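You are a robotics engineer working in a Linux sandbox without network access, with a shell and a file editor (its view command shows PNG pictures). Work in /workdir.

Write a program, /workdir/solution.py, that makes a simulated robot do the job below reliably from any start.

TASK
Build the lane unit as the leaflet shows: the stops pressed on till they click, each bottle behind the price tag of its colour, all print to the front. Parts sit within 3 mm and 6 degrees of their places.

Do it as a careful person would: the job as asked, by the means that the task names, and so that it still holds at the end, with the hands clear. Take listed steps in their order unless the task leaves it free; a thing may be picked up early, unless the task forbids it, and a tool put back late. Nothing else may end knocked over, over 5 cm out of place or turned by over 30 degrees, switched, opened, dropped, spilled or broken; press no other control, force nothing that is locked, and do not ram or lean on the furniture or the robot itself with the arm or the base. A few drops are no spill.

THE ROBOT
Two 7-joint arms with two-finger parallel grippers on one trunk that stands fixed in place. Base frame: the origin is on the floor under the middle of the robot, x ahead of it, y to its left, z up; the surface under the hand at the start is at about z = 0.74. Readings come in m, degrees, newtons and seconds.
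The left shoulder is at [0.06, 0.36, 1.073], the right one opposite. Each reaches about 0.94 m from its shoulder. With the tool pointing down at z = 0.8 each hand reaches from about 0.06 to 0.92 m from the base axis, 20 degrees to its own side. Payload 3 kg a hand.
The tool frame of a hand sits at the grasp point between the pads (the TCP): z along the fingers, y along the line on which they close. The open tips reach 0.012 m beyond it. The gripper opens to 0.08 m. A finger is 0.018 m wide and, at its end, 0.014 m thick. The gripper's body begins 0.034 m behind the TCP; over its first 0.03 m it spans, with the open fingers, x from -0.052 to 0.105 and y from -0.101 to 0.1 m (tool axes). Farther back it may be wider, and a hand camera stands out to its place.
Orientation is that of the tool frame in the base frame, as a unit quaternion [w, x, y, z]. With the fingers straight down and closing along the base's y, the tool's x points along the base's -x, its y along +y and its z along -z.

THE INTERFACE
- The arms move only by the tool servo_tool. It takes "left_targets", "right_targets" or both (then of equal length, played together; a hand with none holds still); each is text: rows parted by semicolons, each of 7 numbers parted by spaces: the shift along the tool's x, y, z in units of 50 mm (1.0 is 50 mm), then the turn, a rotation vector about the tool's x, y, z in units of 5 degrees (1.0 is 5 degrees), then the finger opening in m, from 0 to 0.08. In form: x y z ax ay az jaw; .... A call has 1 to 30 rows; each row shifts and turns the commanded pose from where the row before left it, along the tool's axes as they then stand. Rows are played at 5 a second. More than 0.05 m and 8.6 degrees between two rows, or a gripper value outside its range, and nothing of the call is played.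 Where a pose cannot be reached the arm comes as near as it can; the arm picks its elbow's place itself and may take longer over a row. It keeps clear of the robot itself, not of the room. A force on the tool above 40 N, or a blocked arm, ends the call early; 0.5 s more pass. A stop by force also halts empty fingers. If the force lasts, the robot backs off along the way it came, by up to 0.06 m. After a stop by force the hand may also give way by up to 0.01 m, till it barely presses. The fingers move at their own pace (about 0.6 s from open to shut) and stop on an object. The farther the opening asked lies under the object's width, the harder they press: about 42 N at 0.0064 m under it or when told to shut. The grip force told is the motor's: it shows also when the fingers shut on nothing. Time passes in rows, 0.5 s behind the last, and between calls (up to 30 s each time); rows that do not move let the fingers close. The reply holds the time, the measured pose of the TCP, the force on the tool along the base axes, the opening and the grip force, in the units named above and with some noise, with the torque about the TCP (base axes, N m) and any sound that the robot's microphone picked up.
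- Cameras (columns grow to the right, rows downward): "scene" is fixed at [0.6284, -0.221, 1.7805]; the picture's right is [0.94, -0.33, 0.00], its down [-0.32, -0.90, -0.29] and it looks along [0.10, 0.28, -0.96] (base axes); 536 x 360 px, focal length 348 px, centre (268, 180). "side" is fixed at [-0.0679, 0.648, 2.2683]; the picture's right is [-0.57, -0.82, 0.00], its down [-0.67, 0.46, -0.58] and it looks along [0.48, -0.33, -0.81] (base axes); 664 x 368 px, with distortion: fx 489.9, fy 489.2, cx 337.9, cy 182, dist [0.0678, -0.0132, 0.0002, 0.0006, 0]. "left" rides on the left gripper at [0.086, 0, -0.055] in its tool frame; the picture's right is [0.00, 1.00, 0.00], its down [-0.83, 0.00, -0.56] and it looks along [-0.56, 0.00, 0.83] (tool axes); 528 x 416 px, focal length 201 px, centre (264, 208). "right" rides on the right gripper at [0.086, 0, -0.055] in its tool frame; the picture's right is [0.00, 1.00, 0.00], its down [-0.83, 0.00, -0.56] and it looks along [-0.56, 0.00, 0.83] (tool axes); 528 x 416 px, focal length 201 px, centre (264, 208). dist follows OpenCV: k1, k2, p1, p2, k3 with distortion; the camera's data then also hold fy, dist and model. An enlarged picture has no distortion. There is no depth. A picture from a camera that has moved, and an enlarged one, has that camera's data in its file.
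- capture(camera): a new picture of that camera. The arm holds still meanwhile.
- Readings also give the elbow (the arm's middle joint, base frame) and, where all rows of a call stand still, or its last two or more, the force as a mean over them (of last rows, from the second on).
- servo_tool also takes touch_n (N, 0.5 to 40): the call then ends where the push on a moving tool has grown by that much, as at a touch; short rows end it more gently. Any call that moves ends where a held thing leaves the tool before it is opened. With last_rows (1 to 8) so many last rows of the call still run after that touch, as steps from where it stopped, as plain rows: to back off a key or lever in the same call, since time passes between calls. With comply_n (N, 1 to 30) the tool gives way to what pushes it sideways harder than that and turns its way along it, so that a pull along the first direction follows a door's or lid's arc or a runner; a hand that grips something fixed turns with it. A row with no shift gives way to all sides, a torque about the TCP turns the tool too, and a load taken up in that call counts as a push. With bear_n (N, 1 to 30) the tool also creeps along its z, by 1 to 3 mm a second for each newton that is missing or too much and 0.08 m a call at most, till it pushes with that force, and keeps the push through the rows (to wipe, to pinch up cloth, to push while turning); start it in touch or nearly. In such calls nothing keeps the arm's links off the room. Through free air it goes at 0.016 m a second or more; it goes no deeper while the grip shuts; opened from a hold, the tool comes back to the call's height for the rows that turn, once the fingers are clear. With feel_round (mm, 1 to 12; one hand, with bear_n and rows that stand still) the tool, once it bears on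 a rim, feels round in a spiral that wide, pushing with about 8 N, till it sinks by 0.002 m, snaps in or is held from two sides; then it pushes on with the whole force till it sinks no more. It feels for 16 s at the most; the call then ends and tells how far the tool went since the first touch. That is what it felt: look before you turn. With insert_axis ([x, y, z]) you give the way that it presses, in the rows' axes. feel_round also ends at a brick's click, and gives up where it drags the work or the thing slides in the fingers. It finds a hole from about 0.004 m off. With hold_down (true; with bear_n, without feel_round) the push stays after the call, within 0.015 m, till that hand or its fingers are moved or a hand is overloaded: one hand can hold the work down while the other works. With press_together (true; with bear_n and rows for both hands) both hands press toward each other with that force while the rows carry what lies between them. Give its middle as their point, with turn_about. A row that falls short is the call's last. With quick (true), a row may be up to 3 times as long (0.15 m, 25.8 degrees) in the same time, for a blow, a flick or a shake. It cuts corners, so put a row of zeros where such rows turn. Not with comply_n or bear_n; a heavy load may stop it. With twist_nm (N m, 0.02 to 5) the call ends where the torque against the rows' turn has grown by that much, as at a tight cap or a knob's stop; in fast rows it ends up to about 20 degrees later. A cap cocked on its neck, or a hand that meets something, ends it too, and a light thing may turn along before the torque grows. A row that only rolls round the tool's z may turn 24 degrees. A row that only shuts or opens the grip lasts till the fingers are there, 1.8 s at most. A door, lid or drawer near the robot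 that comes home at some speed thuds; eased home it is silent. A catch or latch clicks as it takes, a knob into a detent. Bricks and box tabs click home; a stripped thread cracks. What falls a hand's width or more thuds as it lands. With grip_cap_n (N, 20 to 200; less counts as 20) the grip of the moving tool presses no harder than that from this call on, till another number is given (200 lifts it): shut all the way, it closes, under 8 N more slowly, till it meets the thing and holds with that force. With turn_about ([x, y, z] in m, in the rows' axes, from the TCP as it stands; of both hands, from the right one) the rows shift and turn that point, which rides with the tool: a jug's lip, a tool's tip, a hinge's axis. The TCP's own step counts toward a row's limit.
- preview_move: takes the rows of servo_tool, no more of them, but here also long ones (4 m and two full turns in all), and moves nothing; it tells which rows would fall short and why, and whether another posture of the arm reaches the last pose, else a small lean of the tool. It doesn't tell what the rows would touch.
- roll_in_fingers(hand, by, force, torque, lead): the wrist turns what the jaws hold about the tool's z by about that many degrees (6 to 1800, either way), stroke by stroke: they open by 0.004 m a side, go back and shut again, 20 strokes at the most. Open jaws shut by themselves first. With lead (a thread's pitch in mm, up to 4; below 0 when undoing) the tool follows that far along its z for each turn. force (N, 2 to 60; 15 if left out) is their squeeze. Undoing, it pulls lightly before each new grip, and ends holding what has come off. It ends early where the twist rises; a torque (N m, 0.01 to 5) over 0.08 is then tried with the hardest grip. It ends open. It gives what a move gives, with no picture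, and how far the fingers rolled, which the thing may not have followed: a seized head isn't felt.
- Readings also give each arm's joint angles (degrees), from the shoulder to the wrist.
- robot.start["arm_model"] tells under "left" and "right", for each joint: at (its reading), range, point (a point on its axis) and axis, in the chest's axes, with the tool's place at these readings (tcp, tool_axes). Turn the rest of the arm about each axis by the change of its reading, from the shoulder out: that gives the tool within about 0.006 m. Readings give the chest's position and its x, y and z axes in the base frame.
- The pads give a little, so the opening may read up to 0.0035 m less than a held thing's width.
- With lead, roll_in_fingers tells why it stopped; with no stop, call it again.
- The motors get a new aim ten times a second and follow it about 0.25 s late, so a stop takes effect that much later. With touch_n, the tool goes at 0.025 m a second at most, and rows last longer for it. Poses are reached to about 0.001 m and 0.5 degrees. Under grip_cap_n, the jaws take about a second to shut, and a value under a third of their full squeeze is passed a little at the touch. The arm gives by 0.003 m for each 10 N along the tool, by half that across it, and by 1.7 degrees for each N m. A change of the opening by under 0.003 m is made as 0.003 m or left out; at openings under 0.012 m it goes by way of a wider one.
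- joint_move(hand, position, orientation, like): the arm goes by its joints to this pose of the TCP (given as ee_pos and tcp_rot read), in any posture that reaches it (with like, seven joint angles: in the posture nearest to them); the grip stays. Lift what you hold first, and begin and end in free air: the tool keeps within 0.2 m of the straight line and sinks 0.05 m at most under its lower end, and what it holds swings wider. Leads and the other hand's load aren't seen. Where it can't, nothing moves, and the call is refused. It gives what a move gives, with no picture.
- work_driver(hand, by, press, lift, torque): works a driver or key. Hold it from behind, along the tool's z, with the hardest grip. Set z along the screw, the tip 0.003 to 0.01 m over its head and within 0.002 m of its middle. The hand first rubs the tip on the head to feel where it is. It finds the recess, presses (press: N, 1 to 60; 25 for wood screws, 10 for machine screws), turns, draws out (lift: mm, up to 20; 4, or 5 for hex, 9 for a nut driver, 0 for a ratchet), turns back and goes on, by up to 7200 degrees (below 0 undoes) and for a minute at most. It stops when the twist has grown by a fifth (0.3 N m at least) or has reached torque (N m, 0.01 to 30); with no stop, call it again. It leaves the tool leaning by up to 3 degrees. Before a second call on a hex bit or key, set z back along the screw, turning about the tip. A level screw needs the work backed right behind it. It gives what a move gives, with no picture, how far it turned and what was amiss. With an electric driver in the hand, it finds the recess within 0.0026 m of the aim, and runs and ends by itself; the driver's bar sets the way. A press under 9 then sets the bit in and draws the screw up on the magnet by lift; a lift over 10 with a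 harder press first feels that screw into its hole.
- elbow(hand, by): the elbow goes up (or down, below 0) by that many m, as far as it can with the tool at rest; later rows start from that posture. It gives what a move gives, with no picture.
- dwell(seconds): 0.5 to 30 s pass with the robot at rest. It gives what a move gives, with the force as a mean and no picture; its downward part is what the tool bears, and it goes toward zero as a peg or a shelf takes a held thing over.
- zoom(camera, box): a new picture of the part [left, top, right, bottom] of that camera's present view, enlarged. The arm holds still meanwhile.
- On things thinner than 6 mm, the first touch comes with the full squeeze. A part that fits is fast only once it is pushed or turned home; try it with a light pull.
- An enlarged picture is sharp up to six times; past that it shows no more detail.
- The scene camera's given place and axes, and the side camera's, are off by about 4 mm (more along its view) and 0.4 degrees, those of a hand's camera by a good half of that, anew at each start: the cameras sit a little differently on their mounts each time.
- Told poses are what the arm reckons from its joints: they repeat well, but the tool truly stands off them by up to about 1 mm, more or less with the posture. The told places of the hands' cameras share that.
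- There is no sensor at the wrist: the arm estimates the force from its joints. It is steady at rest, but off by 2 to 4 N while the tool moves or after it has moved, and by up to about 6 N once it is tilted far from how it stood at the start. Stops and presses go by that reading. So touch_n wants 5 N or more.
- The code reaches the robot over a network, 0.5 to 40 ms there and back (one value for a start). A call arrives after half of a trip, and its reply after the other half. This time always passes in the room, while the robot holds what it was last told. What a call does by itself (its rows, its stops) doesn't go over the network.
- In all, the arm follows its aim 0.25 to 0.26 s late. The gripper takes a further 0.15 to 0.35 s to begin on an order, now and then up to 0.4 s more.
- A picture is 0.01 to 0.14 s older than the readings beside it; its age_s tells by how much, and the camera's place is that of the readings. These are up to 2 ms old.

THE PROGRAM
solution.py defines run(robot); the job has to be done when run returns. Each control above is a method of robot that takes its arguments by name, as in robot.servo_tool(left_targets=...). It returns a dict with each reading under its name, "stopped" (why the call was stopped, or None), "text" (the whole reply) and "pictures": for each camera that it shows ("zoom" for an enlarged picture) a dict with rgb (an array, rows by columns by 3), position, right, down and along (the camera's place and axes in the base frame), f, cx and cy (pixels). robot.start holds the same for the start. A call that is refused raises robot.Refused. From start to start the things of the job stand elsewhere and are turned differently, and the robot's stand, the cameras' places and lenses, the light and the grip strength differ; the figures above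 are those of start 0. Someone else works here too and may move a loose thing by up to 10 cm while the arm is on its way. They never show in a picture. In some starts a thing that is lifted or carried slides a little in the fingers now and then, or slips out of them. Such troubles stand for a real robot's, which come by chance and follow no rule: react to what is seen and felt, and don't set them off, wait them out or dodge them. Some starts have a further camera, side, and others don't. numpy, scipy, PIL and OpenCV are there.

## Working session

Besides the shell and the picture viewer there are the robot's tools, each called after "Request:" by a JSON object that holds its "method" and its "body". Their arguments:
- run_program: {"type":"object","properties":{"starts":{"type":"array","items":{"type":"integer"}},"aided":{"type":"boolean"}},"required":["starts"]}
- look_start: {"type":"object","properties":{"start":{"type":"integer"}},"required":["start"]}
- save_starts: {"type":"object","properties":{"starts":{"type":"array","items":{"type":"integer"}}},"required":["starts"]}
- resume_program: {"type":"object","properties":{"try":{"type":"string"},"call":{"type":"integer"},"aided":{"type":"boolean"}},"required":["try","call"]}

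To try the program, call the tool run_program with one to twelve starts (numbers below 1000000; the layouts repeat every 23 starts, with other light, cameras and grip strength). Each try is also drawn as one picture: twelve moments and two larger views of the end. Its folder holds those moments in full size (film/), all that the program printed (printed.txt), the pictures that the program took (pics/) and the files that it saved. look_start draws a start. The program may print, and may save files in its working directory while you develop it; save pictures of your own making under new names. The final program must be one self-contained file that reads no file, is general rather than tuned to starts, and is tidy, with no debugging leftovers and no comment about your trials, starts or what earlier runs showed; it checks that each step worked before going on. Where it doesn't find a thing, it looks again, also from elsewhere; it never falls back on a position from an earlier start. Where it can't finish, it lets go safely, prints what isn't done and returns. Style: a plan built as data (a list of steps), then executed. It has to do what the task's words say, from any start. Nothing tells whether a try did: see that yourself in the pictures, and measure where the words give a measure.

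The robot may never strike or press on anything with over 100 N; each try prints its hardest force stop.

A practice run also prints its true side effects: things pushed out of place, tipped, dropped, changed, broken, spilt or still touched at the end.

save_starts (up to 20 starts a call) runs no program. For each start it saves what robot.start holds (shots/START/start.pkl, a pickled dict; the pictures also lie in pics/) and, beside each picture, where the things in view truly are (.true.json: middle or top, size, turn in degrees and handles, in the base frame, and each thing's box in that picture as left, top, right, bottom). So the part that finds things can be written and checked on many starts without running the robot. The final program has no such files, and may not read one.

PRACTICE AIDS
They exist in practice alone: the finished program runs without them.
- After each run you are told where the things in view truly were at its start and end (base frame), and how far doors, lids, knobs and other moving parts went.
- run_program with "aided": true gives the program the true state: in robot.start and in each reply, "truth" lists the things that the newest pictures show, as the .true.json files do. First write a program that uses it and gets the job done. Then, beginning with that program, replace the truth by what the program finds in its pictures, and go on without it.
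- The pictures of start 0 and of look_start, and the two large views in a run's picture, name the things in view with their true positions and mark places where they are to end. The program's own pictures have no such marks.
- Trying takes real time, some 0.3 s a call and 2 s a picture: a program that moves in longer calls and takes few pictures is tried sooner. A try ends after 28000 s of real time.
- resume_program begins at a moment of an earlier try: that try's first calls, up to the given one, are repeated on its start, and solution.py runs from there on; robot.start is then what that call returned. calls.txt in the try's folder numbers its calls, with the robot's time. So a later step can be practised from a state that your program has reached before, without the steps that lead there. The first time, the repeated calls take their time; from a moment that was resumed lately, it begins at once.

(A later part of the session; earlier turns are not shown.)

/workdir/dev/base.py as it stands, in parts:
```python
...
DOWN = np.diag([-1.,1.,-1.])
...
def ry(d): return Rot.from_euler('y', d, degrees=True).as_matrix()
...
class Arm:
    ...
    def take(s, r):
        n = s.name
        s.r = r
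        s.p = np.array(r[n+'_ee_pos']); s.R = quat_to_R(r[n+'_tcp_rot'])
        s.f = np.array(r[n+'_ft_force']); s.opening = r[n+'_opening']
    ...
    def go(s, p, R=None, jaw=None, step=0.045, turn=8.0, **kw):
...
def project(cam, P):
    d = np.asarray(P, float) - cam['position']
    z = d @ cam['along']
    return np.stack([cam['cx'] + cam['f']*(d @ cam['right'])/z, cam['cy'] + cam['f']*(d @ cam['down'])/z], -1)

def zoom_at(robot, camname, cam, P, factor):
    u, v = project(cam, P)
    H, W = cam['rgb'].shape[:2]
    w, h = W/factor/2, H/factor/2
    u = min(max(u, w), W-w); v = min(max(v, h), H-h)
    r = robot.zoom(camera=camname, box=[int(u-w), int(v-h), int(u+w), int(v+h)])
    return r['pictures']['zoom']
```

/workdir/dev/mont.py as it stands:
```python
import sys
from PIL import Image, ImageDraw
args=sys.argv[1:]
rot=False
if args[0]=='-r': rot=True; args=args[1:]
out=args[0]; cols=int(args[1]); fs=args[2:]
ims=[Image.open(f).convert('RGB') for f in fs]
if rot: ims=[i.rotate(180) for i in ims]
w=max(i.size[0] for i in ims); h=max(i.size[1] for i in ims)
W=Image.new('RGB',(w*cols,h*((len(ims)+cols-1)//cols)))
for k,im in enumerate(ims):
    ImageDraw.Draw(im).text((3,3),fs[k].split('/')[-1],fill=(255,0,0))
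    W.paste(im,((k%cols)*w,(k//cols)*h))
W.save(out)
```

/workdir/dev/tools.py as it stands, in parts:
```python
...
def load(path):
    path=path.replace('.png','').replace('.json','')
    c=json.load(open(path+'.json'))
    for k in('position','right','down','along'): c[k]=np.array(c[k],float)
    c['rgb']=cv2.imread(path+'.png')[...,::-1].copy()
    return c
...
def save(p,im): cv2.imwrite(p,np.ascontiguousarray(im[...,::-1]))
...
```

View /tmp/m.png

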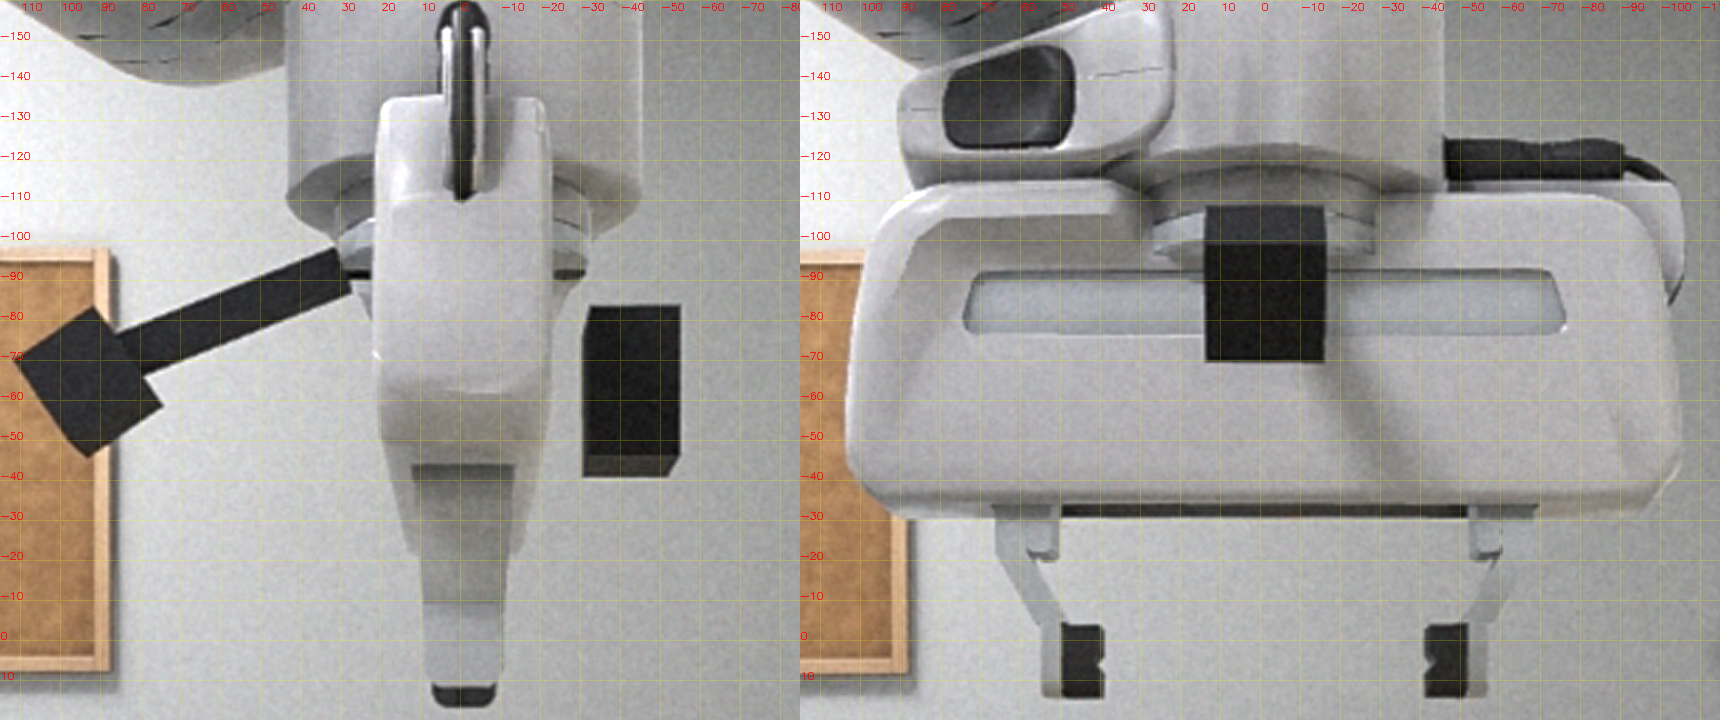

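View /tmp/m2.png

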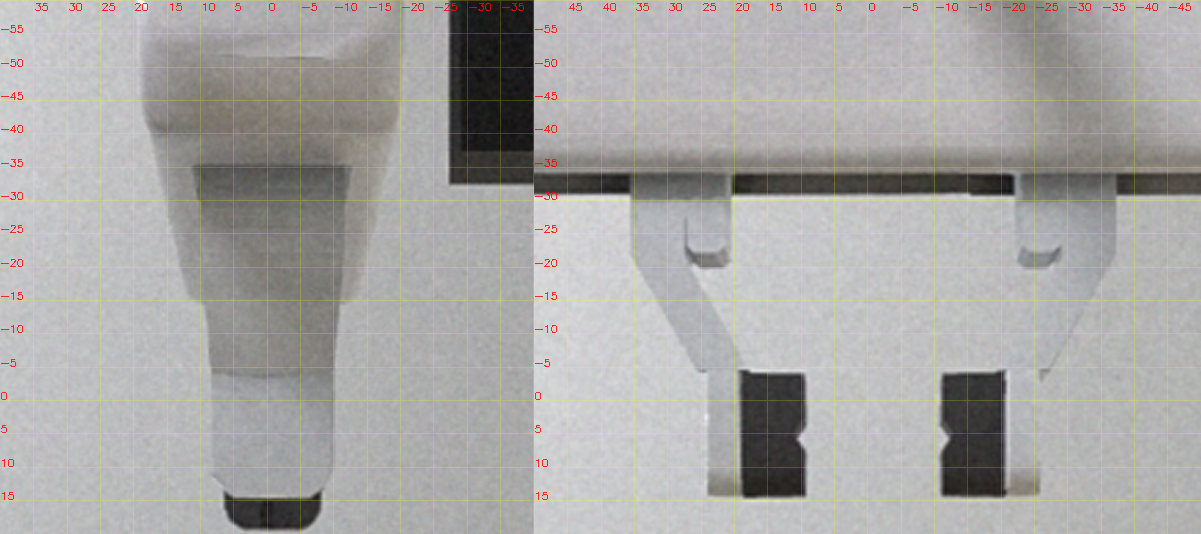

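```bash
cd /workdir; cat >> dev/base.py <<'E'

import sys
class Log:
    def __enter__(s): s.o=sys.stdout; sys.stdout=s.f=open('log.txt','w'); return s
    def __exit__(s,*a): sys.stdout=s.o; s.f.close()
def fine(A, p, R=None, tol=0.0005, n=4):
    p=np.array(p)
    for i in range(n):
        rows=A.rows([(p, A.R if R is None else R, A.jaw)])
        A.take(A.robot.servo_tool(**{A.name+'_targets':';'.join(rows)}))
        if np.abs(A.p-p).max()<tol: break
def shift(A, d, n=1, still=0, **kw):
    d=A.R.T@np.array(d)/0.05/n
    r=A.robot.servo_tool(**{A.name+'_targets':';'.join([f'{d[0]:.5f} {d[1]:.5f} {d[2]:.5f} 0 0 0 {A.jaw}']*n+[f'0 0 0 0 0 0 {A.jaw}']*still)},**kw)
    A.take(r); return r
def extra(r):
    return [l for l in r['text'].split('\n') if not l.split(':')[0].endswith(('ee_pos','tcp_rot','ft_force','torque','opening','grip_force','angles','elbow','position','axes','time',"tool's z of"))]
def grip(A, jaw, **kw):
    A.jaw=jaw; r=shift(A,[0,0,0],1,0,**kw); print('grip',A.opening,r[A.name+'_grip_force'],A.p,A.f,extra(r)); return r
E
cat dev/base.py > solution.py; cat >> solution.py <<'E'

def run(robot):
  with Log():
    R = Arm(robot,'right'); L = Arm(robot,'left')
    g=np.array([0.680,0.302,0.788])
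    L.go(g+[0,0,0.05],DOWN,jaw=0.022); fine(L,g,DOWN)
    grip(L,0.0)
    shift(L,[0,0,0.06],6); print(L.p,L.f)
    t=np.array([0.794,0.1825,0.796])
    L.go(t+[0,0,0.05],DOWN); fine(L,t+[0,0,0.016],DOWN)
    cam=robot.capture(camera='left')['pictures']['left']
    zoom_at(robot,'left',cam,[0.76,0.1825,0.78],2.5)
    def probe(dx,dy):
        fine(L,t+[dx/1000,dy/1000,0.014],DOWN); a=L.p-t; f0=L.f
        r=shift(L,[0,0,-0.009],6,touch_n=6)
        print(dx,dy,np.round(a*1000,1),'->',np.round((L.p-t)*1000,1),f0,L.f,r['stopped'],L.opening)
        shift(L,[0,0,t[2]+0.015-L.p[2]],2)
    for dy in (0,0.5,1,1.5,2,3,-0.5,-1,-1.5,-2,-3): probe(0,dy)
    for dx in (0.5,1,1.5,2,3,-0.5,-1,-1.5,-2,-3): probe(dx,0)
    fine(L,t+[0.002,0.002,0.013],DOWN)
    r=shift(L,[0,0,0],5,bear_n=8,feel_round=4); print(r['time'],np.round((L.p-t)*1000,1),L.f,r['stopped'],extra(r))
    grip(L,0.016)
    shift(L,[0,0,0.06],6); print(L.p-t,L.f)
    cam=robot.capture(camera='left')['pictures']['left']
    zoom_at(robot,'left',cam,[0.76,0.1825,0.78],2.5)
E
```

```text
(no output)
```

Request:
{"method": "run_program", "body": {"starts": [0]}}

```text
start 0: the program ran to its end; ended at 115 s after 128 calls; force stops 0; side effects: none; picture: runs/007_start0/film.png
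truly, at the start (base frame, m): lane divider middle [0.665, 0.437, 0.77], turned -90.0 degrees; lane divider middle [0.665, 0.392, 0.77], turned -90.0 degrees; lane divider middle [0.665, 0.347, 0.77], turned -90.0 degrees; lane divider middle [0.665, 0.302, 0.77], turned -90.0 degrees; front fence middle [0.802, 0.38, 0.764], turned -90.0 degrees; back board middle [0.868, 0.38, 0.821], turned -90.0 degrees; price tag middle [0.745, -0.26, 0.763], turned -90.0 degrees; small shampoo bottle middle [0.838, -0.194, 0.791], turned -56.0 degrees; price tag middle [0.745, -0.11, 0.763], turned -90.0 degrees; small conditioner bottle middle [0.943, -0.192, 0.791], turned -132.0 degrees; price tag middle [0.745, -0.185, 0.763], turned -90.0 degrees; small conditioner bottle middle [0.819, -0.08, 0.791], turned -99.0 degrees; lane stop middle [0.644, -0.044, 0.77], turned -66.0 degrees; lane stop middle [0.682, -0.169, 0.77], turned -70.0 degrees; lane stop middle [0.632, -0.292, 0.77], turned -66.0 degrees; lane unit base middle [0.765, 0.1, 0.755], turned -90.0 degrees
truly, at the end (base frame, m): lane divider middle [0.665, 0.437, 0.77], turned -90.0 degrees; lane divider middle [0.665, 0.392, 0.77], turned -90.0 degrees; lane divider middle [0.665, 0.347, 0.77], turned -90.0 degrees; lane divider middle [0.78, 0.184, 0.778], turned -90.0 degrees; front fence middle [0.802, 0.38, 0.764], turned -90.0 degrees; back board middle [0.868, 0.38, 0.821], turned -90.0 degrees; price tag middle [0.745, -0.26, 0.763], turned -90.0 degrees; small shampoo bottle middle [0.838, -0.194, 0.791], turned -56.0 degrees; price tag middle [0.745, -0.11, 0.763], turned -90.0 degrees; small conditioner bottle middle [0.943, -0.192, 0.791], turned -132.0 degrees; price tag middle [0.745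, -0.185, 0.763], turned -90.0 degrees; small conditioner bottle middle [0.819, -0.08, 0.791], turned -99.0 degrees; lane stop middle [0.644, -0.044, 0.77], turned -66.0 degrees; lane stop middle [0.682, -0.169, 0.77], turned -70.0 degrees; lane stop middle [0.632, -0.292, 0.77], turned -66.0 degrees; lane unit base middle [0.766, 0.1, 0.755], turned -91.0 degrees
```

```bash
cd /workdir; d=$(ls -d runs/* | tail -1); cat $d/log.txt;  python3 dev/mont.py -r /tmp/m.png 2 $(ls $d/pics/*.png | grep -v 000_)
```

```text
left go [0.68  0.302 0.838] -> [0.6797 0.3029 0.8385] f [-1.3 -0.5  0.5] op 0.0215 None
grip 0.004 42.2 [0.6797 0.3022 0.7881] [-0.7 -1.3  0.3] ['left_mean force: [-0.77, -1.3, 0.27]', 'right_mean force: [0.66, -0.79, -0.64]']
[0.6794 0.3023 0.8486] [-2.7 -1.6 -1.2]
left go [0.794  0.1825 0.846 ] -> [0.7939 0.182  0.8452] f [-1.3 -1.8  0.4] op 0.004 None
0 0 [-0.3 -0.3 15.1] -> [ 0.   0.2 15.4] [-9.4 -0.2  9.6] [-4.7  0.   3.5] stopped in row 3 (left hand): the force on the tool changed by as much as was asked; the commanded pose now lies on the row's line, as far along as the tool got 0.004
0 0.5 [-0.2  0.4 15.1] -> [ 0.   0.4 15.3] [-13.2  -2.2  13.4] [-6.2 -2.7  4.4] stopped in row 4 (left hand): the force on the tool changed by as much as was asked; the commanded pose now lies on the row's line, as far along as the tool got 0.004
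0 1 [ 0.2  0.9 15.5] -> [ 0.   1.5 15.3] [-11.1  -2.3  13.4] [-4.1 -1.7  2.7] stopped in row 4 (left hand): the force on the tool changed by as much as was asked; the commanded pose now lies on the row's line, as far along as the tool got 0.004
0 1.5 [-0.2  1.4 15. ] -> [-0.1  1.3 15. ] [-11.7  -1.2  11.1] [-7.2 -0.2  4.3] stopped in row 3 (left hand): the force on the tool changed by as much as was asked; the commanded pose now lies on the row's line, as far along as the tool got 0.004
0 2 [-0.1  1.9 15. ] -> [ 0.1  1.8 15.2] [-12.2  -1.1  11.6] [-6.5 -1.2  4.8] stopped in row 3 (left hand): the force on the tool changed by as much as was asked; the commanded pose now lies on the row's line, as far along as the tool got 0.004
0 3 [ 0.2  3.  15.2] -> [ 0.1  3.6 15.1] [-10.4  -3.6  11.2] [-5.2 -1.5  3.7] stopped in row 3 (left hand): the force on the tool changed by as much as was asked; the commanded pose now lies on the row's line, as far along as the tool got 0.004
0 -0.5 [ 0.  -0.2 14. ] -> [ 0.  -0.3  9.3] [-3.9 -1.4 -0.9] [-5.1  0.2  2.1] stopped in row 6 (left hand): the force on the tool changed by as much as was asked; the commanded pose now lies on the row's line, as far along as the tool got 0.004
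0 -1 [ 0.1 -1.  14.4] -> [-0.4 -0.9 13.9] [-3.3  0.3  5.1] [-1.8 -2.3  0.6] stopped in row 3 (left hand): the force on the tool changed by as much as was asked; the commanded pose now lies on the row's line, as far along as the tool got 0.004
0 -1.5 [-0.5 -1.9 14.1] -> [ 0.2 -1.9 10.3] [-1.4 -0.8 -0.9] [-0.3 -0.5  1.2] stopped in row 6 (left hand): the force on the tool changed by as much as was asked; the commanded pose now lies on the row's line, as far along as the tool got 0.004
0 -2 [ 0.1 -1.6 14. ] -> [ 0.  -1.3 10. ] [-1.6 -0.8  0.2] [-0.8 -0.5  0.6] stopped in row 5 (left hand): the force on the tool changed by as much as was asked; the commanded pose now lies on the row's line, as far along as the tool got 0.004
0 -3 [ 0.2 -3.2 13.8] -> [ 0.  -3.2 10.4] [-1.5 -0.5  0.8] [-0.7 -0.6  1.3] stopped in row 6 (left hand): the force on the tool changed by as much as was asked; the commanded pose now lies on the row's line, as far along as the tool got 0.004
0.5 0 [ 0.   0.5 14.7] -> [ 0.2  0.5 14.8] [-7.4  0.8  6.4] [-4.5  1.2  3.3] stopped in row 2 (left hand): the force on the tool changed by as much as was asked; the commanded pose now lies on the row's line, as far along as the tool got 0.004
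1 0 [ 0.9 -0.1 15.2] -> [ 1.1 -0.1 15.4] [-13.5   2.5  10.5] [-5.9  0.8  3.4] stopped in row 3 (left hand): the force on the tool changed by as much as was asked; the commanded pose now lies on the row's line, as far along as the tool got 0.004
1.5 0 [ 1.7 -0.5 15.7] -> [ 2.5 -0.3 16.2] [-17.6   1.9  16.9] [-6.1 -0.6  2.8] stopped in row 3 (left hand): the force on the tool changed by as much as was asked; the commanded pose now lies on the row's line, as far along as the tool got 0.004
2 0 [ 2.4 -0.4 16. ] -> [ 2.1  1.  16.1] [-13.2  -1.   19.3] [-4.1 -0.6  4.7] stopped in row 3 (left hand): the force on the tool changed by as much as was asked; the commanded pose now lies on the row's line, as far along as the tool got 0.004
3 0 [ 2.9  0.1 15.7] -> [ 3.1  0.  15.9] [-17.1   2.7  17.7] [-6.3 -0.7  4.3] stopped in row 3 (left hand): the force on the tool changed by as much as was asked; the commanded pose now lies on the row's line, as far along as the tool got 0.004
-0.5 0 [-0.5  0.1 13.3] -> [0.1 0.3 8.5] [-1.2 -1.   0.8] [-1.7 -1.4  1.4] stopped in row 6 (left hand): the force on the tool changed by as much as was asked; the commanded pose now lies on the row's line, as far along as the tool got 0.004
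-1 0 [-0.9 -0.2 14. ] -> [-0.3  0.4  8.1] [-1.2 -0.5  1. ] [-0.8 -1.5  4.6] None 0.004
-1.5 0 [-1.7  0.3 13.9] -> [-1.9  0.4  8.2] [-1.  -0.6 -0.8] [-1.  -0.8  0.4] stopped in row 6 (left hand): the force on the tool changed by as much as was asked; the commanded pose now lies on the row's line, as far along as the tool got 0.004
-2 0 [-2.   0.  14.4] -> [-1.4  0.4  8.2] [-0.3 -1.5  0.4] [-0.1  0.9  4.6] None 0.004
-3 0 [-2.7 -0.2 14.1] -> [-2.6  0.   8.7] [-0.6 -0.6 -0.3] [-2.2  0.4  1.1] stopped in row 6 (left hand): the force on the tool changed by as much as was asked; the commanded pose now lies on the row's line, as far along as the tool got 0.004
112.2 [1.8 1.1 0.8] [-1.4  0.   1.2] stopped in row 5 (left hand): it sank and bears again, or is held from two sides; the commanded pose is now the measured one ['left_mean force: [-2.18, -0.88, 4.56]', 'right_mean force: [0.4, -1.68, 1.72]', 'the left tool went since the first touch: [-0.0004, 0.0, -0.0082]', 'stopped in row 5 (left hand): it sank and bears again, or is held from two sides; the commanded pose is now the measured one']
grip 0.016 0.0 [0.7958 0.1836 0.7968] [-1.  -0.1  0.2] ['left_mean force: [-1.11, -0.13, 0.55]', 'right_mean force: [0.65, -1.7, 2.24]']
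[0.0023 0.0006 0.0611] [ 0.1 -1.  -0.2]
```

View /tmp/m.png

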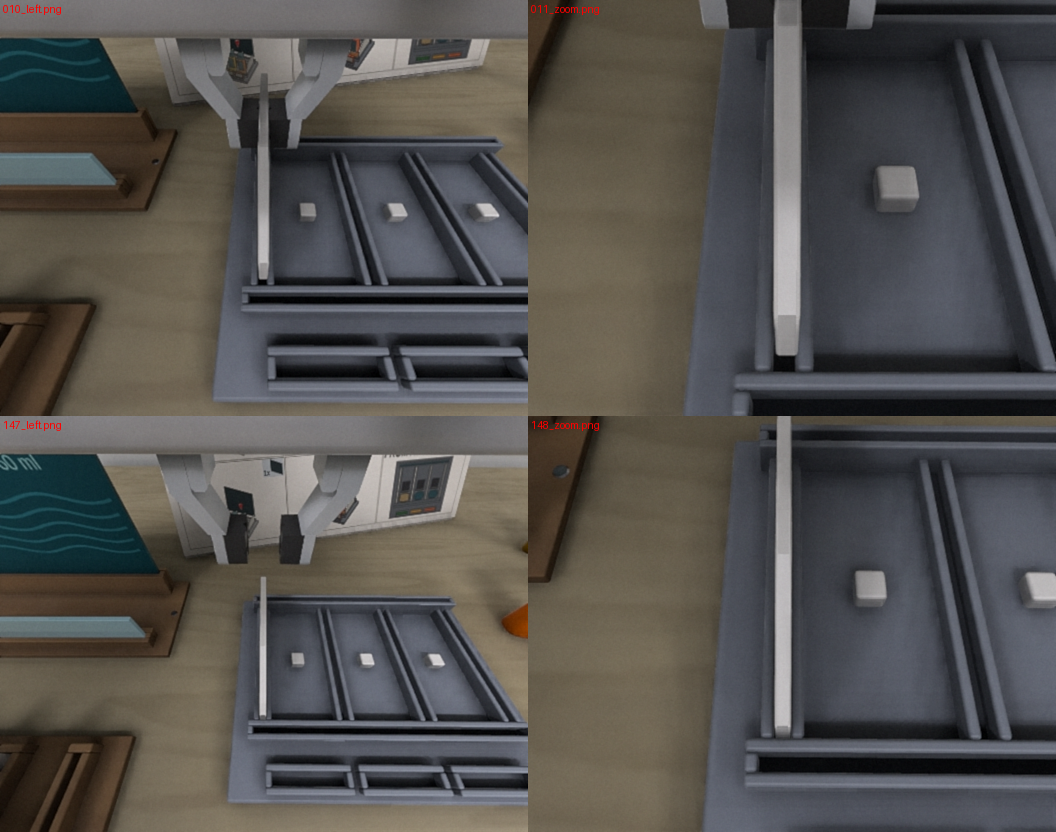

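```bash
mkdir -p /workdir/src; cd /workdir; cat > src/a_geom.py <<'E'
import itertools
from dataclasses import dataclass, field

import cv2
import numpy as np
from scipy.optimize import minimize
from scipy.spatial.transform import Rotation

# Lengths are in mm and angles in degrees; poses are 4 x 4 matrices in the robot's base frame.
X, Y, Z = np.eye(3)


# ---------------------------------------------------------------- poses

def unit(v):
    return v / np.maximum(np.linalg.norm(v, axis=-1, keepdims=True), 1e-12)


def shift(*offset):
    T = np.eye(4)
    T[:3, 3] = np.ravel(offset)
    return T


def turn(axis, degrees=1.0):
    T = np.eye(4)
    T[:3, :3] = Rotation.from_rotvec(np.asarray(axis, float) * degrees, degrees=True).as_matrix()
    return T


def turn_about(point, rotvec):
    return shift(point) @ turn(rotvec) @ shift(-np.asarray(point, float))


def inv(T):
    return np.linalg.inv(T)


def apply(T, points):
    return np.asarray(points, float) @ T[:3, :3].T + T[:3, 3]


def rotvec(T):
    return Rotation.from_matrix(T[:3, :3]).as_rotvec(degrees=True)


def angle(A, B):
    return np.linalg.norm(rotvec(inv(A) @ B))


def distance(A, B):
    return np.linalg.norm(A[:3, 3] - B[:3, 3])


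def between(A, B, part):
    return shift(part * (B[:3, 3] - A[:3, 3])) @ A @ turn(rotvec(inv(A) @ B), part)


def yaw_of(T):
    return np.degrees(np.arctan2(T[1, 0], T[0, 0]))


# ---------------------------------------------------------------- shapes

class Solid:
    """A convex outline drawn out along one axis, with its edges rounded."""

    def __init__(self, outline, low, high, axis=2, radius=0.0, smooth=False):
        a, b, c = np.roll(np.eye(3), -axis - 1, axis=0)
        ring = np.array([u * a + v * b for u, v in outline])
        along = unit(np.roll(ring, -1, axis=0) - ring)
        sides = np.cross(along, c)
        if np.sum(sides * (ring - ring.mean(0))) < 0:
            sides = -sides
        self.corners = np.vstack([ring + low * c, ring + high * c])
        self.normals = np.vstack([sides, -c, c])
        self.offsets = (self.corners @ self.normals.T).max(0)
        self.edges = []
        for i, (p, q) in enumerate(zip(ring, np.roll(ring, -1, axis=0))):
            self.edges += [(p + low * c, q + low * c, sides[i], -c, radius),
                           (p + high * c, q + high * c, sides[i], c, radius),
                           (p + low * c, p + high * c, sides[i], sides[i - 1], 0.0 if smooth else radius)]


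def box(x0, x1, y0, y1, z0, z1, radius=0.0):
    return Solid([(x0, y0), (x1, y0), (x1, y1), (x0, y1)], z0, z1, 2, radius)


class Shape:
    """Solids that move as one, with points spread along their free edges."""

    def __init__(self, solids, spacing=3.0):
        self.solids = solids
        self.normals = np.vstack([s.normals for s in solids])
        self.offsets = np.concatenate([s.offsets for s in solids])
        self.first = np.cumsum([0] + [len(s.offsets) for s in solids[:-1]])
        self.corners = np.vstack([s.corners for s in solids])
        self.middle = (self.corners.min(0) + self.corners.max(0)) / 2
        self.extent = np.linalg.norm(self.corners - self.middle, axis=1).max()
        rows = []
        for k, solid in enumerate(solids):
            for p, q, na, nb, radius in solid.edges:
                length = np.linalg.norm(q - p)
                count = max(1, round(length / spacing))
                for t in (np.arange(count) + 0.5) / count:
                    rows.append([*(p + t * (q - p)), *(q - p) / length, *na, *nb, radius, length / count, k])
        rows = np.array(rows)
        gaps = self.gaps(rows[:, :3])
        gaps[np.arange(len(rows)), rows[:, 14].astype(int)] = np.inf
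        self.wire = rows[:, :3]
        rows = rows[gaps.min(1) > 0.3]
        self.points, self.tangents, self.face_a, self.face_b = np.split(rows[:, :12], 4, axis=1)
        self.radius, self.span, self.owner = rows[:, 12], rows[:, 13], rows[:, 14].astype(int)

    def gaps(self, points):
        """How far each point lies outside each solid (below 0: inside)."""
        return np.maximum.reduceat(points @ self.normals.T - self.offsets, self.first, axis=1)

    def hides(self, eye, points, grow=0.0):
        """Which solids the sight lines from the eye to the points pass through."""
        start = self.normals @ eye - self.offsets - grow
        rate = (points - eye) @ self.normals.T
        rate[np.abs(rate) < 1e-9] = 1e-9
        t = -start / rate
        enter = np.maximum.reduceat(np.where(rate < 0, t, 0.0), self.first, axis=1)
        leave = np.minimum.reduceat(np.where(rate > 0, t, 1.0), self.first, axis=1)
        return np.maximum(enter, 0.0) < np.minimum(leave, 1.0)
E
cat > /tmp/geo.py <<'E'
# bundle fit of the base's dimensions together with the camera poses
import sys; sys.path.insert(0,'dev'); sys.path.insert(0,'src')
from a_geom import *
import tools
from scipy.optimize import least_squares
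d='runs/004_start0/pics/'
groups=[(20,21,22,23,24),(31,32,33,34,35),(42,43,44,45,46)]
cs={n:tools.load(d+f'{n:03d}_zoom') for g in groups for n in g}
for c in cs.values(): c['position']=c['position']*1000
par=dict(pz=14,tx=-65,tg=8,tl=45,tz=22,fx=-39.7,fg=5,fl=181,fz=24,dg=5,dz=24,bx=67.3,bg=5,bz=30,sx=11.5,ss=8,sz=22,pitch=55,w=3,r=1.0,rp=1.0,rs=1.0)
def model(p):
    w,r=p['w'],p['r']; S=[box(-79,79,-105,105,0,p['pz'],p['rp'])]
    def pocket(x,g,y,l,z):
        return [box(x-g/2-w,x-g/2,y-l/2-w,y+l/2+w,p['pz'],z,r),box(x+g/2,x+g/2+w,y-l/2-w,y+l/2+w,p['pz'],z,r),
                box(x-g/2,x+g/2,y-l/2-w,y-l/2,p['pz'],z,r),box(x-g/2,x+g/2,y+l/2,y+l/2+w,p['pz'],z,r)]
    for k in(-1,0,1):
        y=k*p['pitch']; S+=pocket(p['tx'],p['tg'],y,p['tl'],p['tz'])
        S.append(box(p['sx']-p['ss']/2,p['sx']+p['ss']/2,y-p['ss']/2,y+p['ss']/2,p['pz'],p['sz'],p['rs']))
    S+=pocket(p['fx'],p['fg'],0,p['fl'],p['fz'])+pocket(p['bx'],p['bg'],0,p['fl'],p['bz'])
    for k in(-1.5,-.5,.5,1.5):
        y=k*p['pitch']
        for s in(-1,1):
            a,b=sorted((y+s*p['dg']/2,y+s*(p['dg']/2+w))); S.append(box(p['fx']+p['fg']/2+w,p['bx']-p['bg']/2-w,a,b,p['pz'],p['dz'],r))
    return S
def samples(S,counts=None):
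    rows=[];cn=[];i=0
    for k,s in enumerate(S):
        for p,q,na,nb,r in s.edges:
            L=np.linalg.norm(q-p); n=counts[i] if counts else max(1,round(L/3)); cn.append(n); i+=1
            t=(np.arange(n)+.5)/n
            rows.append(np.hstack([p+t[:,None]*(q-p),np.tile([*(q-p)/L,*na,*nb,r,k],(n,1))]))
    return np.vstack(rows),cn
def contour(rows,eye):
    P,T,A,B=np.split(rows[:,:12],4,1); r=rows[:,12:13]
    ax=P-r*(A+B)/(1+(A*B).sum(1,keepdims=True)); v=unit(ax-eye)
    n=unit(np.cross(T,v)); n*=np.sign((n*(A+B)).sum(1,keepdims=True))
    return ax+r*n,n,((A*v).sum(1)*(B*v).sum(1))<-0.01
def measure(c,Tb,Q,n,T,rng):
    s=np.arange(-rng,rng+.01,0.08)
    P=apply(Tb,Q[:,None,None]+s[None,:,None,None]*n[:,None,None]+np.linspace(-1.2,1.2,7)[None,None,:,None]*T[:,None,None])
    uv=tools.project(c,P).astype(np.float32)-.5
    ok=(uv[...,0].min((1,2))>1)&(uv[...,0].max((1,2))<526)&(uv[...,1].min((1,2))>1)&(uv[...,1].max((1,2))<414)
    im=cv2.GaussianBlur(c['rgb'].astype(np.float32),(0,0),0.7)
    pr=cv2.remap(im,uv[...,0].reshape(len(Q),-1),uv[...,1].reshape(len(Q),-1),cv2.INTER_CUBIC).reshape(len(Q),len(s),7,3).mean(2)
    g=np.linalg.norm(pr[:,2:]-pr[:,:-2],axis=2); k=np.argmax(g,1); ok&=(k>0)&(k<g.shape[1]-1); k=np.clip(k,1,g.shape[1]-2); i=np.arange(len(Q))
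    a,b,cc=g[i,k-1],g[i,k],g[i,k+1]; e=s[k+1]+0.08*0.5*(a-cc)/np.minimum(a-2*b+cc,-1e-6)
    return e,ok&(b>5)
keys=list(par); x=np.concatenate([[par[k] for k in keys],np.zeros(18)])
def pose(x,g): v=x[len(keys)+6*g:][:6]; return shift(765,100,741.5)@shift(v[:3])@turn(v[3:]*0.3)
for rng in(1.8,1.4,1.0,0.7,0.6,0.6):
    S=model(dict(zip(keys,x))); sh=Shape(S); rows,cn=samples(S); own=rows[:,13].astype(int)
    gp=sh.gaps(rows[:,:3]); gp[np.arange(len(rows)),own]=9; free=(gp.min(1)>0.3)&(rows[:,2]>1)
    obs=[]
    for g,G in enumerate(groups):
        for nme in G:
            c=cs[nme]; Tb=pose(x,g); eye=apply(inv(Tb),c['position']); Q,n,sil=contour(rows,eye)
            h=sh.hides(eye,Q); h[np.arange(len(Q)),own]=False; idx=np.where(free&sil&~h.any(1))[0]
            e,ok=measure(c,Tb,Q[idx],n[idx],rows[idx,3:6],rng); idx=idx[ok]
            obs.append((g,c,idx,apply(Tb,Q[idx]+e[ok,None]*n[idx])))
    def res(x):
        rw,_=samples(model(dict(zip(keys,x))),cn); out=[]
        for g,c,idx,W in obs:
            Ti=inv(pose(x,g)); Q,n,_=contour(rw[idx],apply(Ti,c['position'])); out.append(((apply(Ti,W)-Q)*n).sum(1))
        return np.concatenate(out+[0.05*(x[:len(keys)]-[par[k] for k in keys])])
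    o=least_squares(res,x,loss='cauchy',f_scale=rng/5,max_nfev=12); x=o.x
    print(rng,len(o.fun),np.median(np.abs(o.fun)).round(3))
print({k:round(float(v),2) for k,v in zip(keys,x)}); print(x[len(keys):].reshape(3,6).round(2))
E
time python3 /tmp/geo.py
```

```text
1.8 4790 0.128
1.4 4997 0.066
1.0 5060 0.06
0.7 5087 0.06
0.6 5039 0.057
0.6 5045 0.057
{'pz': 13.73, 'tx': -67.15, 'tg': 7.96, 'tl': 45.1, 'tz': 22.06, 'fx': -41.12, 'fg': 4.95, 'fl': 181.37, 'fz': 23.86, 'dg': 4.91, 'dz': 24.09, 'bx': 66.13, 'bg': 1.67, 'bz': 29.79, 'sx': 10.64, 'ss': 10.03, 'sz': 22.49, 'pitch': 56.16, 'w': 3.18, 'r': 0.54, 'rp': 0.69, 'rs': 1.75}
[[ 1.96 -0.4  -1.75  0.28 -0.16 -0.81]
 [ 2.06 -0.19 -0.23  0.68  0.09 -0.52]
 [ 1.17 -1.94 -0.53  0.76 -0.5  -0.5 ]]
real	0m26.486s
user	0m32.326s
sys	0m0.678s
```

```bash
cd /workdir; cat > dev/pfit.py <<'E'
# generic dev fitter of shape parameters: views = [(cam, group)], pose(x,g)->T
import sys; sys.path.insert(0,'/workdir/dev'); sys.path.insert(0,'/workdir/src')
from a_geom import *
import tools
from scipy.optimize import least_squares
def loadmm(p):
    c=tools.load(p); c['position']=c['position']*1000; return c
def samples(S,counts=None,sp=2):
    rows=[];cn=[];i=0
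    for k,s in enumerate(S):
        for p,q,na,nb,r in s.edges:
            L=np.linalg.norm(q-p); n=counts[i] if counts else max(1,round(L/sp)); cn.append(n); i+=1
            t=(np.arange(n)+.5)/n
            rows.append(np.hstack([p+t[:,None]*(q-p),np.tile([*(q-p)/L,*na,*nb,r,k],(n,1))]))
    return np.vstack(rows),cn
def contour(rows,eye):
    P,T,A,B=np.split(rows[:,:12],4,1); r=rows[:,12:13]
    ax=P-r*(A+B)/(1+(A*B).sum(1,keepdims=True)); v=unit(ax-eye)
    n=unit(np.cross(T,v)); n*=np.sign((n*(A+B)).sum(1,keepdims=True))
    return ax+r*n,n,((A*v).sum(1)*(B*v).sum(1))<0
def measure(c,Tb,Q,n,T,rng):
    s=np.arange(-rng,rng+.01,0.08)
    P=apply(Tb,Q[:,None,None]+s[None,:,None,None]*n[:,None,None]+np.linspace(-.8,.8,5)[None,None,:,None]*T[:,None,None])
    uv=tools.project(c,P).astype(np.float32)-.5
    ok=(uv[...,0].min((1,2))>1)&(uv[...,0].max((1,2))<526)&(uv[...,1].min((1,2))>1)&(uv[...,1].max((1,2))<414)
    im=cv2.GaussianBlur(c['rgb'].astype(np.float32),(0,0),0.7)
    pr=cv2.remap(im,uv[...,0].reshape(len(Q),-1),uv[...,1].reshape(len(Q),-1),cv2.INTER_CUBIC).reshape(len(Q),len(s),5,3).mean(2)
    g=np.linalg.norm(pr[:,2:]-pr[:,:-2],axis=2); k=np.argmax(g,1); ok&=(k>0)&(k<g.shape[1]-1); k=np.clip(k,1,g.shape[1]-2); i=np.arange(len(Q))
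    a,b,cc=g[i,k-1],g[i,k],g[i,k+1]; e=s[k+1]+0.08*0.5*(a-cc)/np.minimum(a-2*b+cc,-1e-6)
    return e,ok&(b>4)
def pfit(model,par,views,rngs=(2,1.5,1,.7,.6),pw=0.05,zmin=0.5,sp=2,out='/tmp/m.png',cols=3,prior=None):
    """model(p,view)->(solids,T)"""
    keys=list(par); x0=np.array([par[k] for k in keys],float); x=x0.copy()
    pws=np.array([(prior or {}).get(k,pw) for k in keys])
    for rng in rngs:
        obs=[]
        for vi,c in enumerate(views):
            S,Tb=model(dict(zip(keys,x)),vi); sh=Shape(S); rows,cn=samples(S,sp=sp); own=rows[:,13].astype(int)
            gp=sh.gaps(rows[:,:3]); gp[np.arange(len(rows)),own]=9; free=(gp.min(1)>0.3)&(rows[:,2]>zmin)
            eye=apply(inv(Tb),c['position']); Q,n,sil=contour(rows,eye)
            h=sh.hides(eye,Q); h[np.arange(len(Q)),own]=False; idx=np.where(free&sil&~h.any(1))[0]
            e,ok=measure(c,Tb,Q[idx],n[idx],rows[idx,3:6],rng); idx=idx[ok]
            obs.append((vi,c,idx,apply(Tb,Q[idx]+e[ok,None]*n[idx]),cn))
        def res(x):
            o=[]
            for vi,c,idx,W,cn in obs:
                S,Tb=model(dict(zip(keys,x)),vi); rw,_=samples(S,cn)
                Ti=inv(Tb); Q,n,_=contour(rw[idx],apply(Ti,c['position'])); o.append(((apply(Ti,W)-Q)*n).sum(1))
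            return np.concatenate(o+[pws*(x-x0)])
        o=least_squares(res,x,loss='cauchy',f_scale=rng/5,max_nfev=10); x=o.x
    print(len(o.fun),np.median(np.abs(o.fun)).round(3),{k:round(float(v),2) for k,v in zip(keys,x)})
    ims=[]
    for vi,c,idx,W,cn in obs:
        S,Tb=model(dict(zip(keys,x)),vi); rows,_=samples(S,sp=0.7); sh=Shape(S); eye=apply(inv(Tb),c['position']); Q,n,sil=contour(rows,eye)
        h=sh.hides(eye,Q); h[np.arange(len(Q)),rows[:,13].astype(int)]=False
        im=np.clip(255*(c['rgb']/255.)**0.7,0,255).astype(np.uint8)
        for u,v in tools.project(c,apply(Tb,Q[sil&~h.any(1)])):
            if 0<=u<528 and 0<=v<416: im[int(v),int(u)]=(255,0,255)
        ims.append(im[::-1,::-1])
    while len(ims)%cols: ims.append(ims[0]*0)
    if out: tools.save(out,np.vstack([np.hstack(ims[i:i+cols]) for i in range(0,len(ims),cols)]))
    return dict(zip(keys,x))
def camfix(c,p,g):
    "the same small error of the hand camera for all its views, as a move of the object"
    C=np.eye(4); C[:3,:3]=np.array([c['right'],c['down'],c['along']]).T; C[:3,3]=c['position']
    return C@shift([p[g+k] for k in 'xyz'])@turn([p[g+k] for k in 'abc'],0.1)@inv(C)
E
sed -i 's/bx=67.3/bx=67/; s/tx=-65/tx=-67/; s/fx=-39.7/fx=-41/; s/pitch=55/pitch=56/; s/sx=11.5,ss=8/sx=10.6,ss=10/; s/r=1.0,rp/r=0.6,rp/; s/shift(765,100,741.5)/shift(766.7,99.2,740.6)/; s/for rng in(1.8,/for rng in(1.5,/' /tmp/geo.py; python3 /tmp/geo.py | tail -4
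cat > /tmp/g2.py <<'E'
import sys; sys.path.insert(0,'dev')
from pfit import *
d='runs/004_start0/pics/'
V=[loadmm(d+f'{n:03d}_zoom') for n in(54,61,68)]
def m(p,i):
    S=[box(-15,-15+p['t'],-17,17,0,60,p['r']),box(-15+p['t'],p['d'],-p['w']/2,p['w']/2,0,p['h'],p['r'])]
    return S,camfix(V[i],p,'c')@shift(682+p['x'],-169+p['y'],740+p['z'])@turn(Z,20+p['yaw'])@shift(p[f'x{i}'],p[f'y{i}'],p[f'z{i}'])
par=dict(t=4,d=15,w=28,h=18,r=.7,x=0,y=0,z=0,yaw=0,**{'c'+k:0 for k in 'xyzabc'},**{f'{a}{i}':0 for a in 'xyz' for i in range(3)})
pfit(m,par,V,rngs=(5,4,3,2,1,.7,.6),out='/tmp/m1.png',prior={f'{a}{i}':0.3 for a in 'xyz' for i in range(3)})
V=[loadmm(d+f'{n:03d}_zoom') for n in(7,13)]
def m(p,i):
    S=[box(p['rx0'],p['rx1'],-p['ry'],p['ry'],0,6,.6)]
    for k in(-1.5,-.5,.5,1.5):
        y=k*45
        S.append(Solid([(6,-48),(6,48),(54,48),(54,p['kx']),(6+p['fh'],-48)],y-2,y+2,1,p['r']))
        S+=[box(-p['l'],p['l'],y+2.5,y+p['w'],6,p['h'],1),box(-p['l'],p['l'],y-p['w'],y-2.5,6,p['h'],1)]
    return S,shift(665+p[f'x{i}'],369.5+p[f'y{i}'],740+p[f'z{i}'])@turn([p['a'],p['b'],p['c']],.1)
par=dict(kx=-10,fh=20,r=.6,rx0=-60,rx1=60,ry=98,l=52,w=6.5,h=14,a=0,b=0,c=0,**{f'{a}{i}':0 for a in 'xyz' for i in range(2)})
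pfit(m,par,V,rngs=(5,4,3,2,1,.7,.6),out='/tmp/m2.png')
tools.save('/tmp/m.png',np.vstack([cv2.imread(f'/tmp/m{i}.png')[...,::-1] for i in(1,2)]))
E
python3 /tmp/g2.py
```

```text
{'pz': 13.75, 'tx': -67.15, 'tg': 7.96, 'tl': 45.09, 'tz': 22.03, 'fx': -41.12, 'fg': 4.95, 'fl': 181.31, 'fz': 23.84, 'dg': 4.91, 'dz': 24.07, 'bx': 67.64, 'bg': 4.83, 'bz': 29.85, 'sx': 10.63, 'ss': 10.03, 'sz': 22.48, 'pitch': 56.15, 'w': 3.18, 'r': 0.53, 'rp': 0.72, 'rs': 1.73}
[[ 0.26  0.41 -0.84  0.26 -0.23 -0.8 ]
 [ 0.35  0.61  0.68  0.68  0.11 -0.52]
 [-0.53 -1.14  0.38  0.75 -0.51 -0.5 ]]
295 0.033 {'t': 0.87, 'd': 13.03, 'w': 29.39, 'h': 16.94, 'r': -2.95, 'x': 0.05, 'y': 0.45, 'z': -0.86, 'yaw': 0.12, 'cx': -0.43, 'cy': -2.62, 'cz': 0.28, 'ca': 0.35, 'cb': -0.96, 'cc': -1.62, 'x0': -0.03, 'x1': 2.33, 'x2': -0.03, 'y0': 0.0, 'y1': 3.36, 'y2': -0.04, 'z0': 0.08, 'z1': -0.31, 'z2': 1.59}
594 0.058 {'kx': -14.07, 'fh': 21.67, 'r': 0.32, 'rx0': -58.91, 'rx1': 59.06, 'ry': 91.87, 'l': 53.05, 'w': 6.35, 'h': 9.88, 'a': 0.8, 'b': 1.78, 'c': -1.82, 'x0': 0.85, 'x1': 1.33, 'y0': 1.94, 'y1': 1.03, 'z0': 1.54, 'z1': 1.98}
```

View /tmp/m.png

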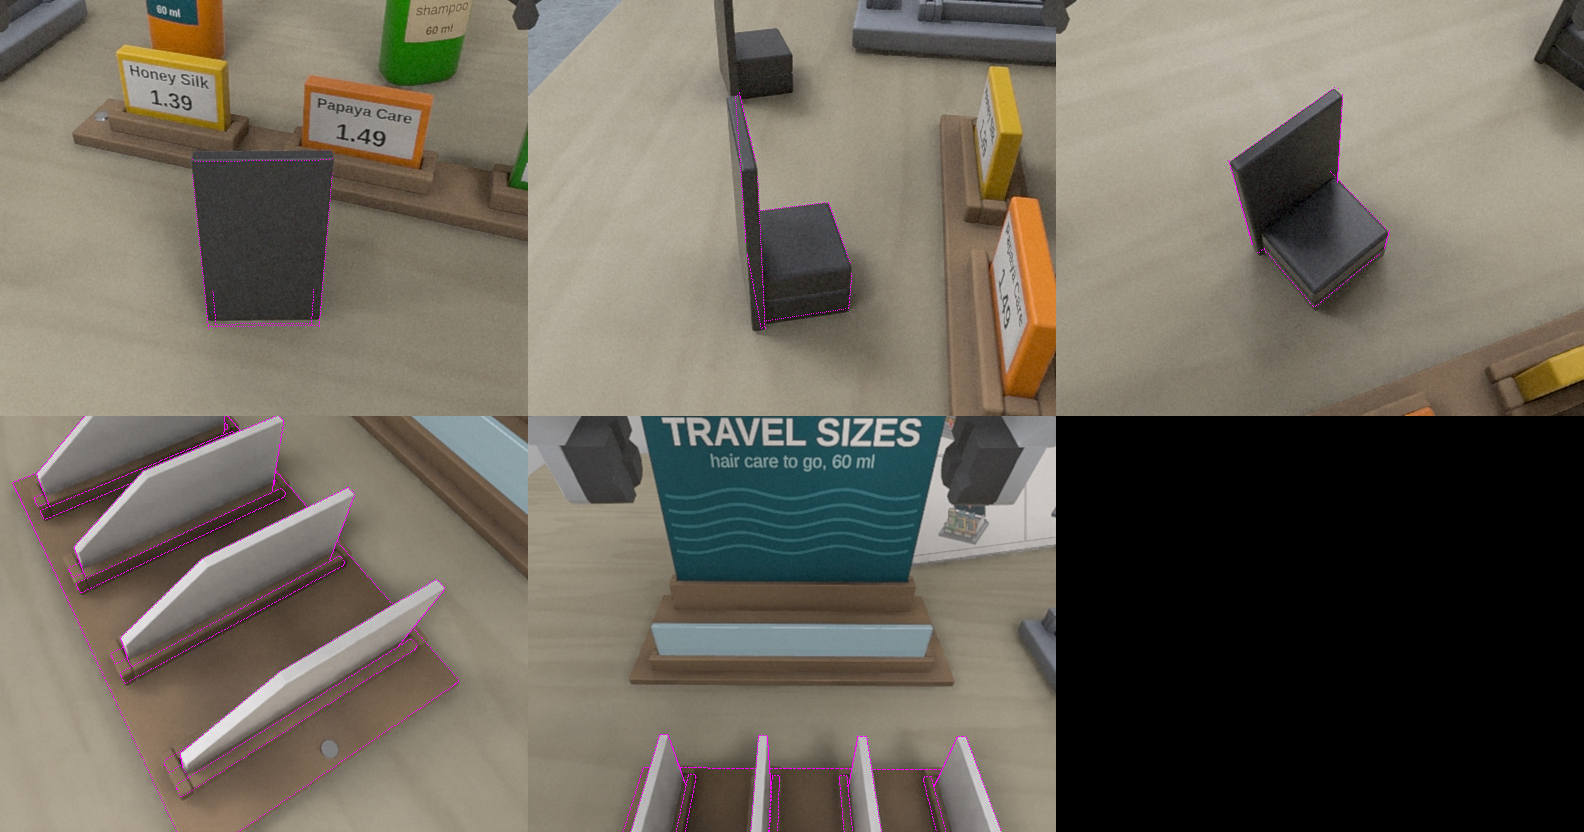

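```bash
cd /workdir; cat dev/base.py > solution.py; cat >> solution.py <<'E'

def run(robot):
  with Log():
    R = Arm(robot,'right'); L = Arm(robot,'left')
    keep=[]
    def both(pl,pr,Ql,Qr,jaw):
        a=L.rows([(pl,Ql,jaw)]); b=R.rows([(pr,Qr,jaw)])
        n=max(len(a),len(b)); z=f'0 0 0 0 0 0 {jaw}'
        a+=[z]*(n-len(a)); b+=[z]*(n-len(b))
        r=robot.servo_tool(left_targets=';'.join(a),right_targets=';'.join(b)); L.take(r); R.take(r)
        r=robot.dwell(seconds=0.7); L.take(r); R.take(r)
    def snap(tag,r):
        keep.append((tag,r))
    both([0.68,0.22,1.05],[0.68,-0.25,1.05],DOWN,DOWN,0.08)
    for h in('left','right'):
        snap('survey',robot.capture(camera=h))
        snap('fing',robot.zoom(camera=h,box=[132,180,396,388]))
    snap('state',robot.dwell(seconds=0.5))
    both([0.62,0.5,0.9],[0.62,-0.5,0.9],ry(20)@DOWN,ry(20)@DOWN,0.03)
    for h in('left','right'):
        snap('fing',robot.zoom(camera=h,box=[189,230,339,348]))
    snap('state',robot.dwell(seconds=0.5))
    pickle.dump(keep,open('keep.pkl','wb'))
E
```

```text
(no output)
```

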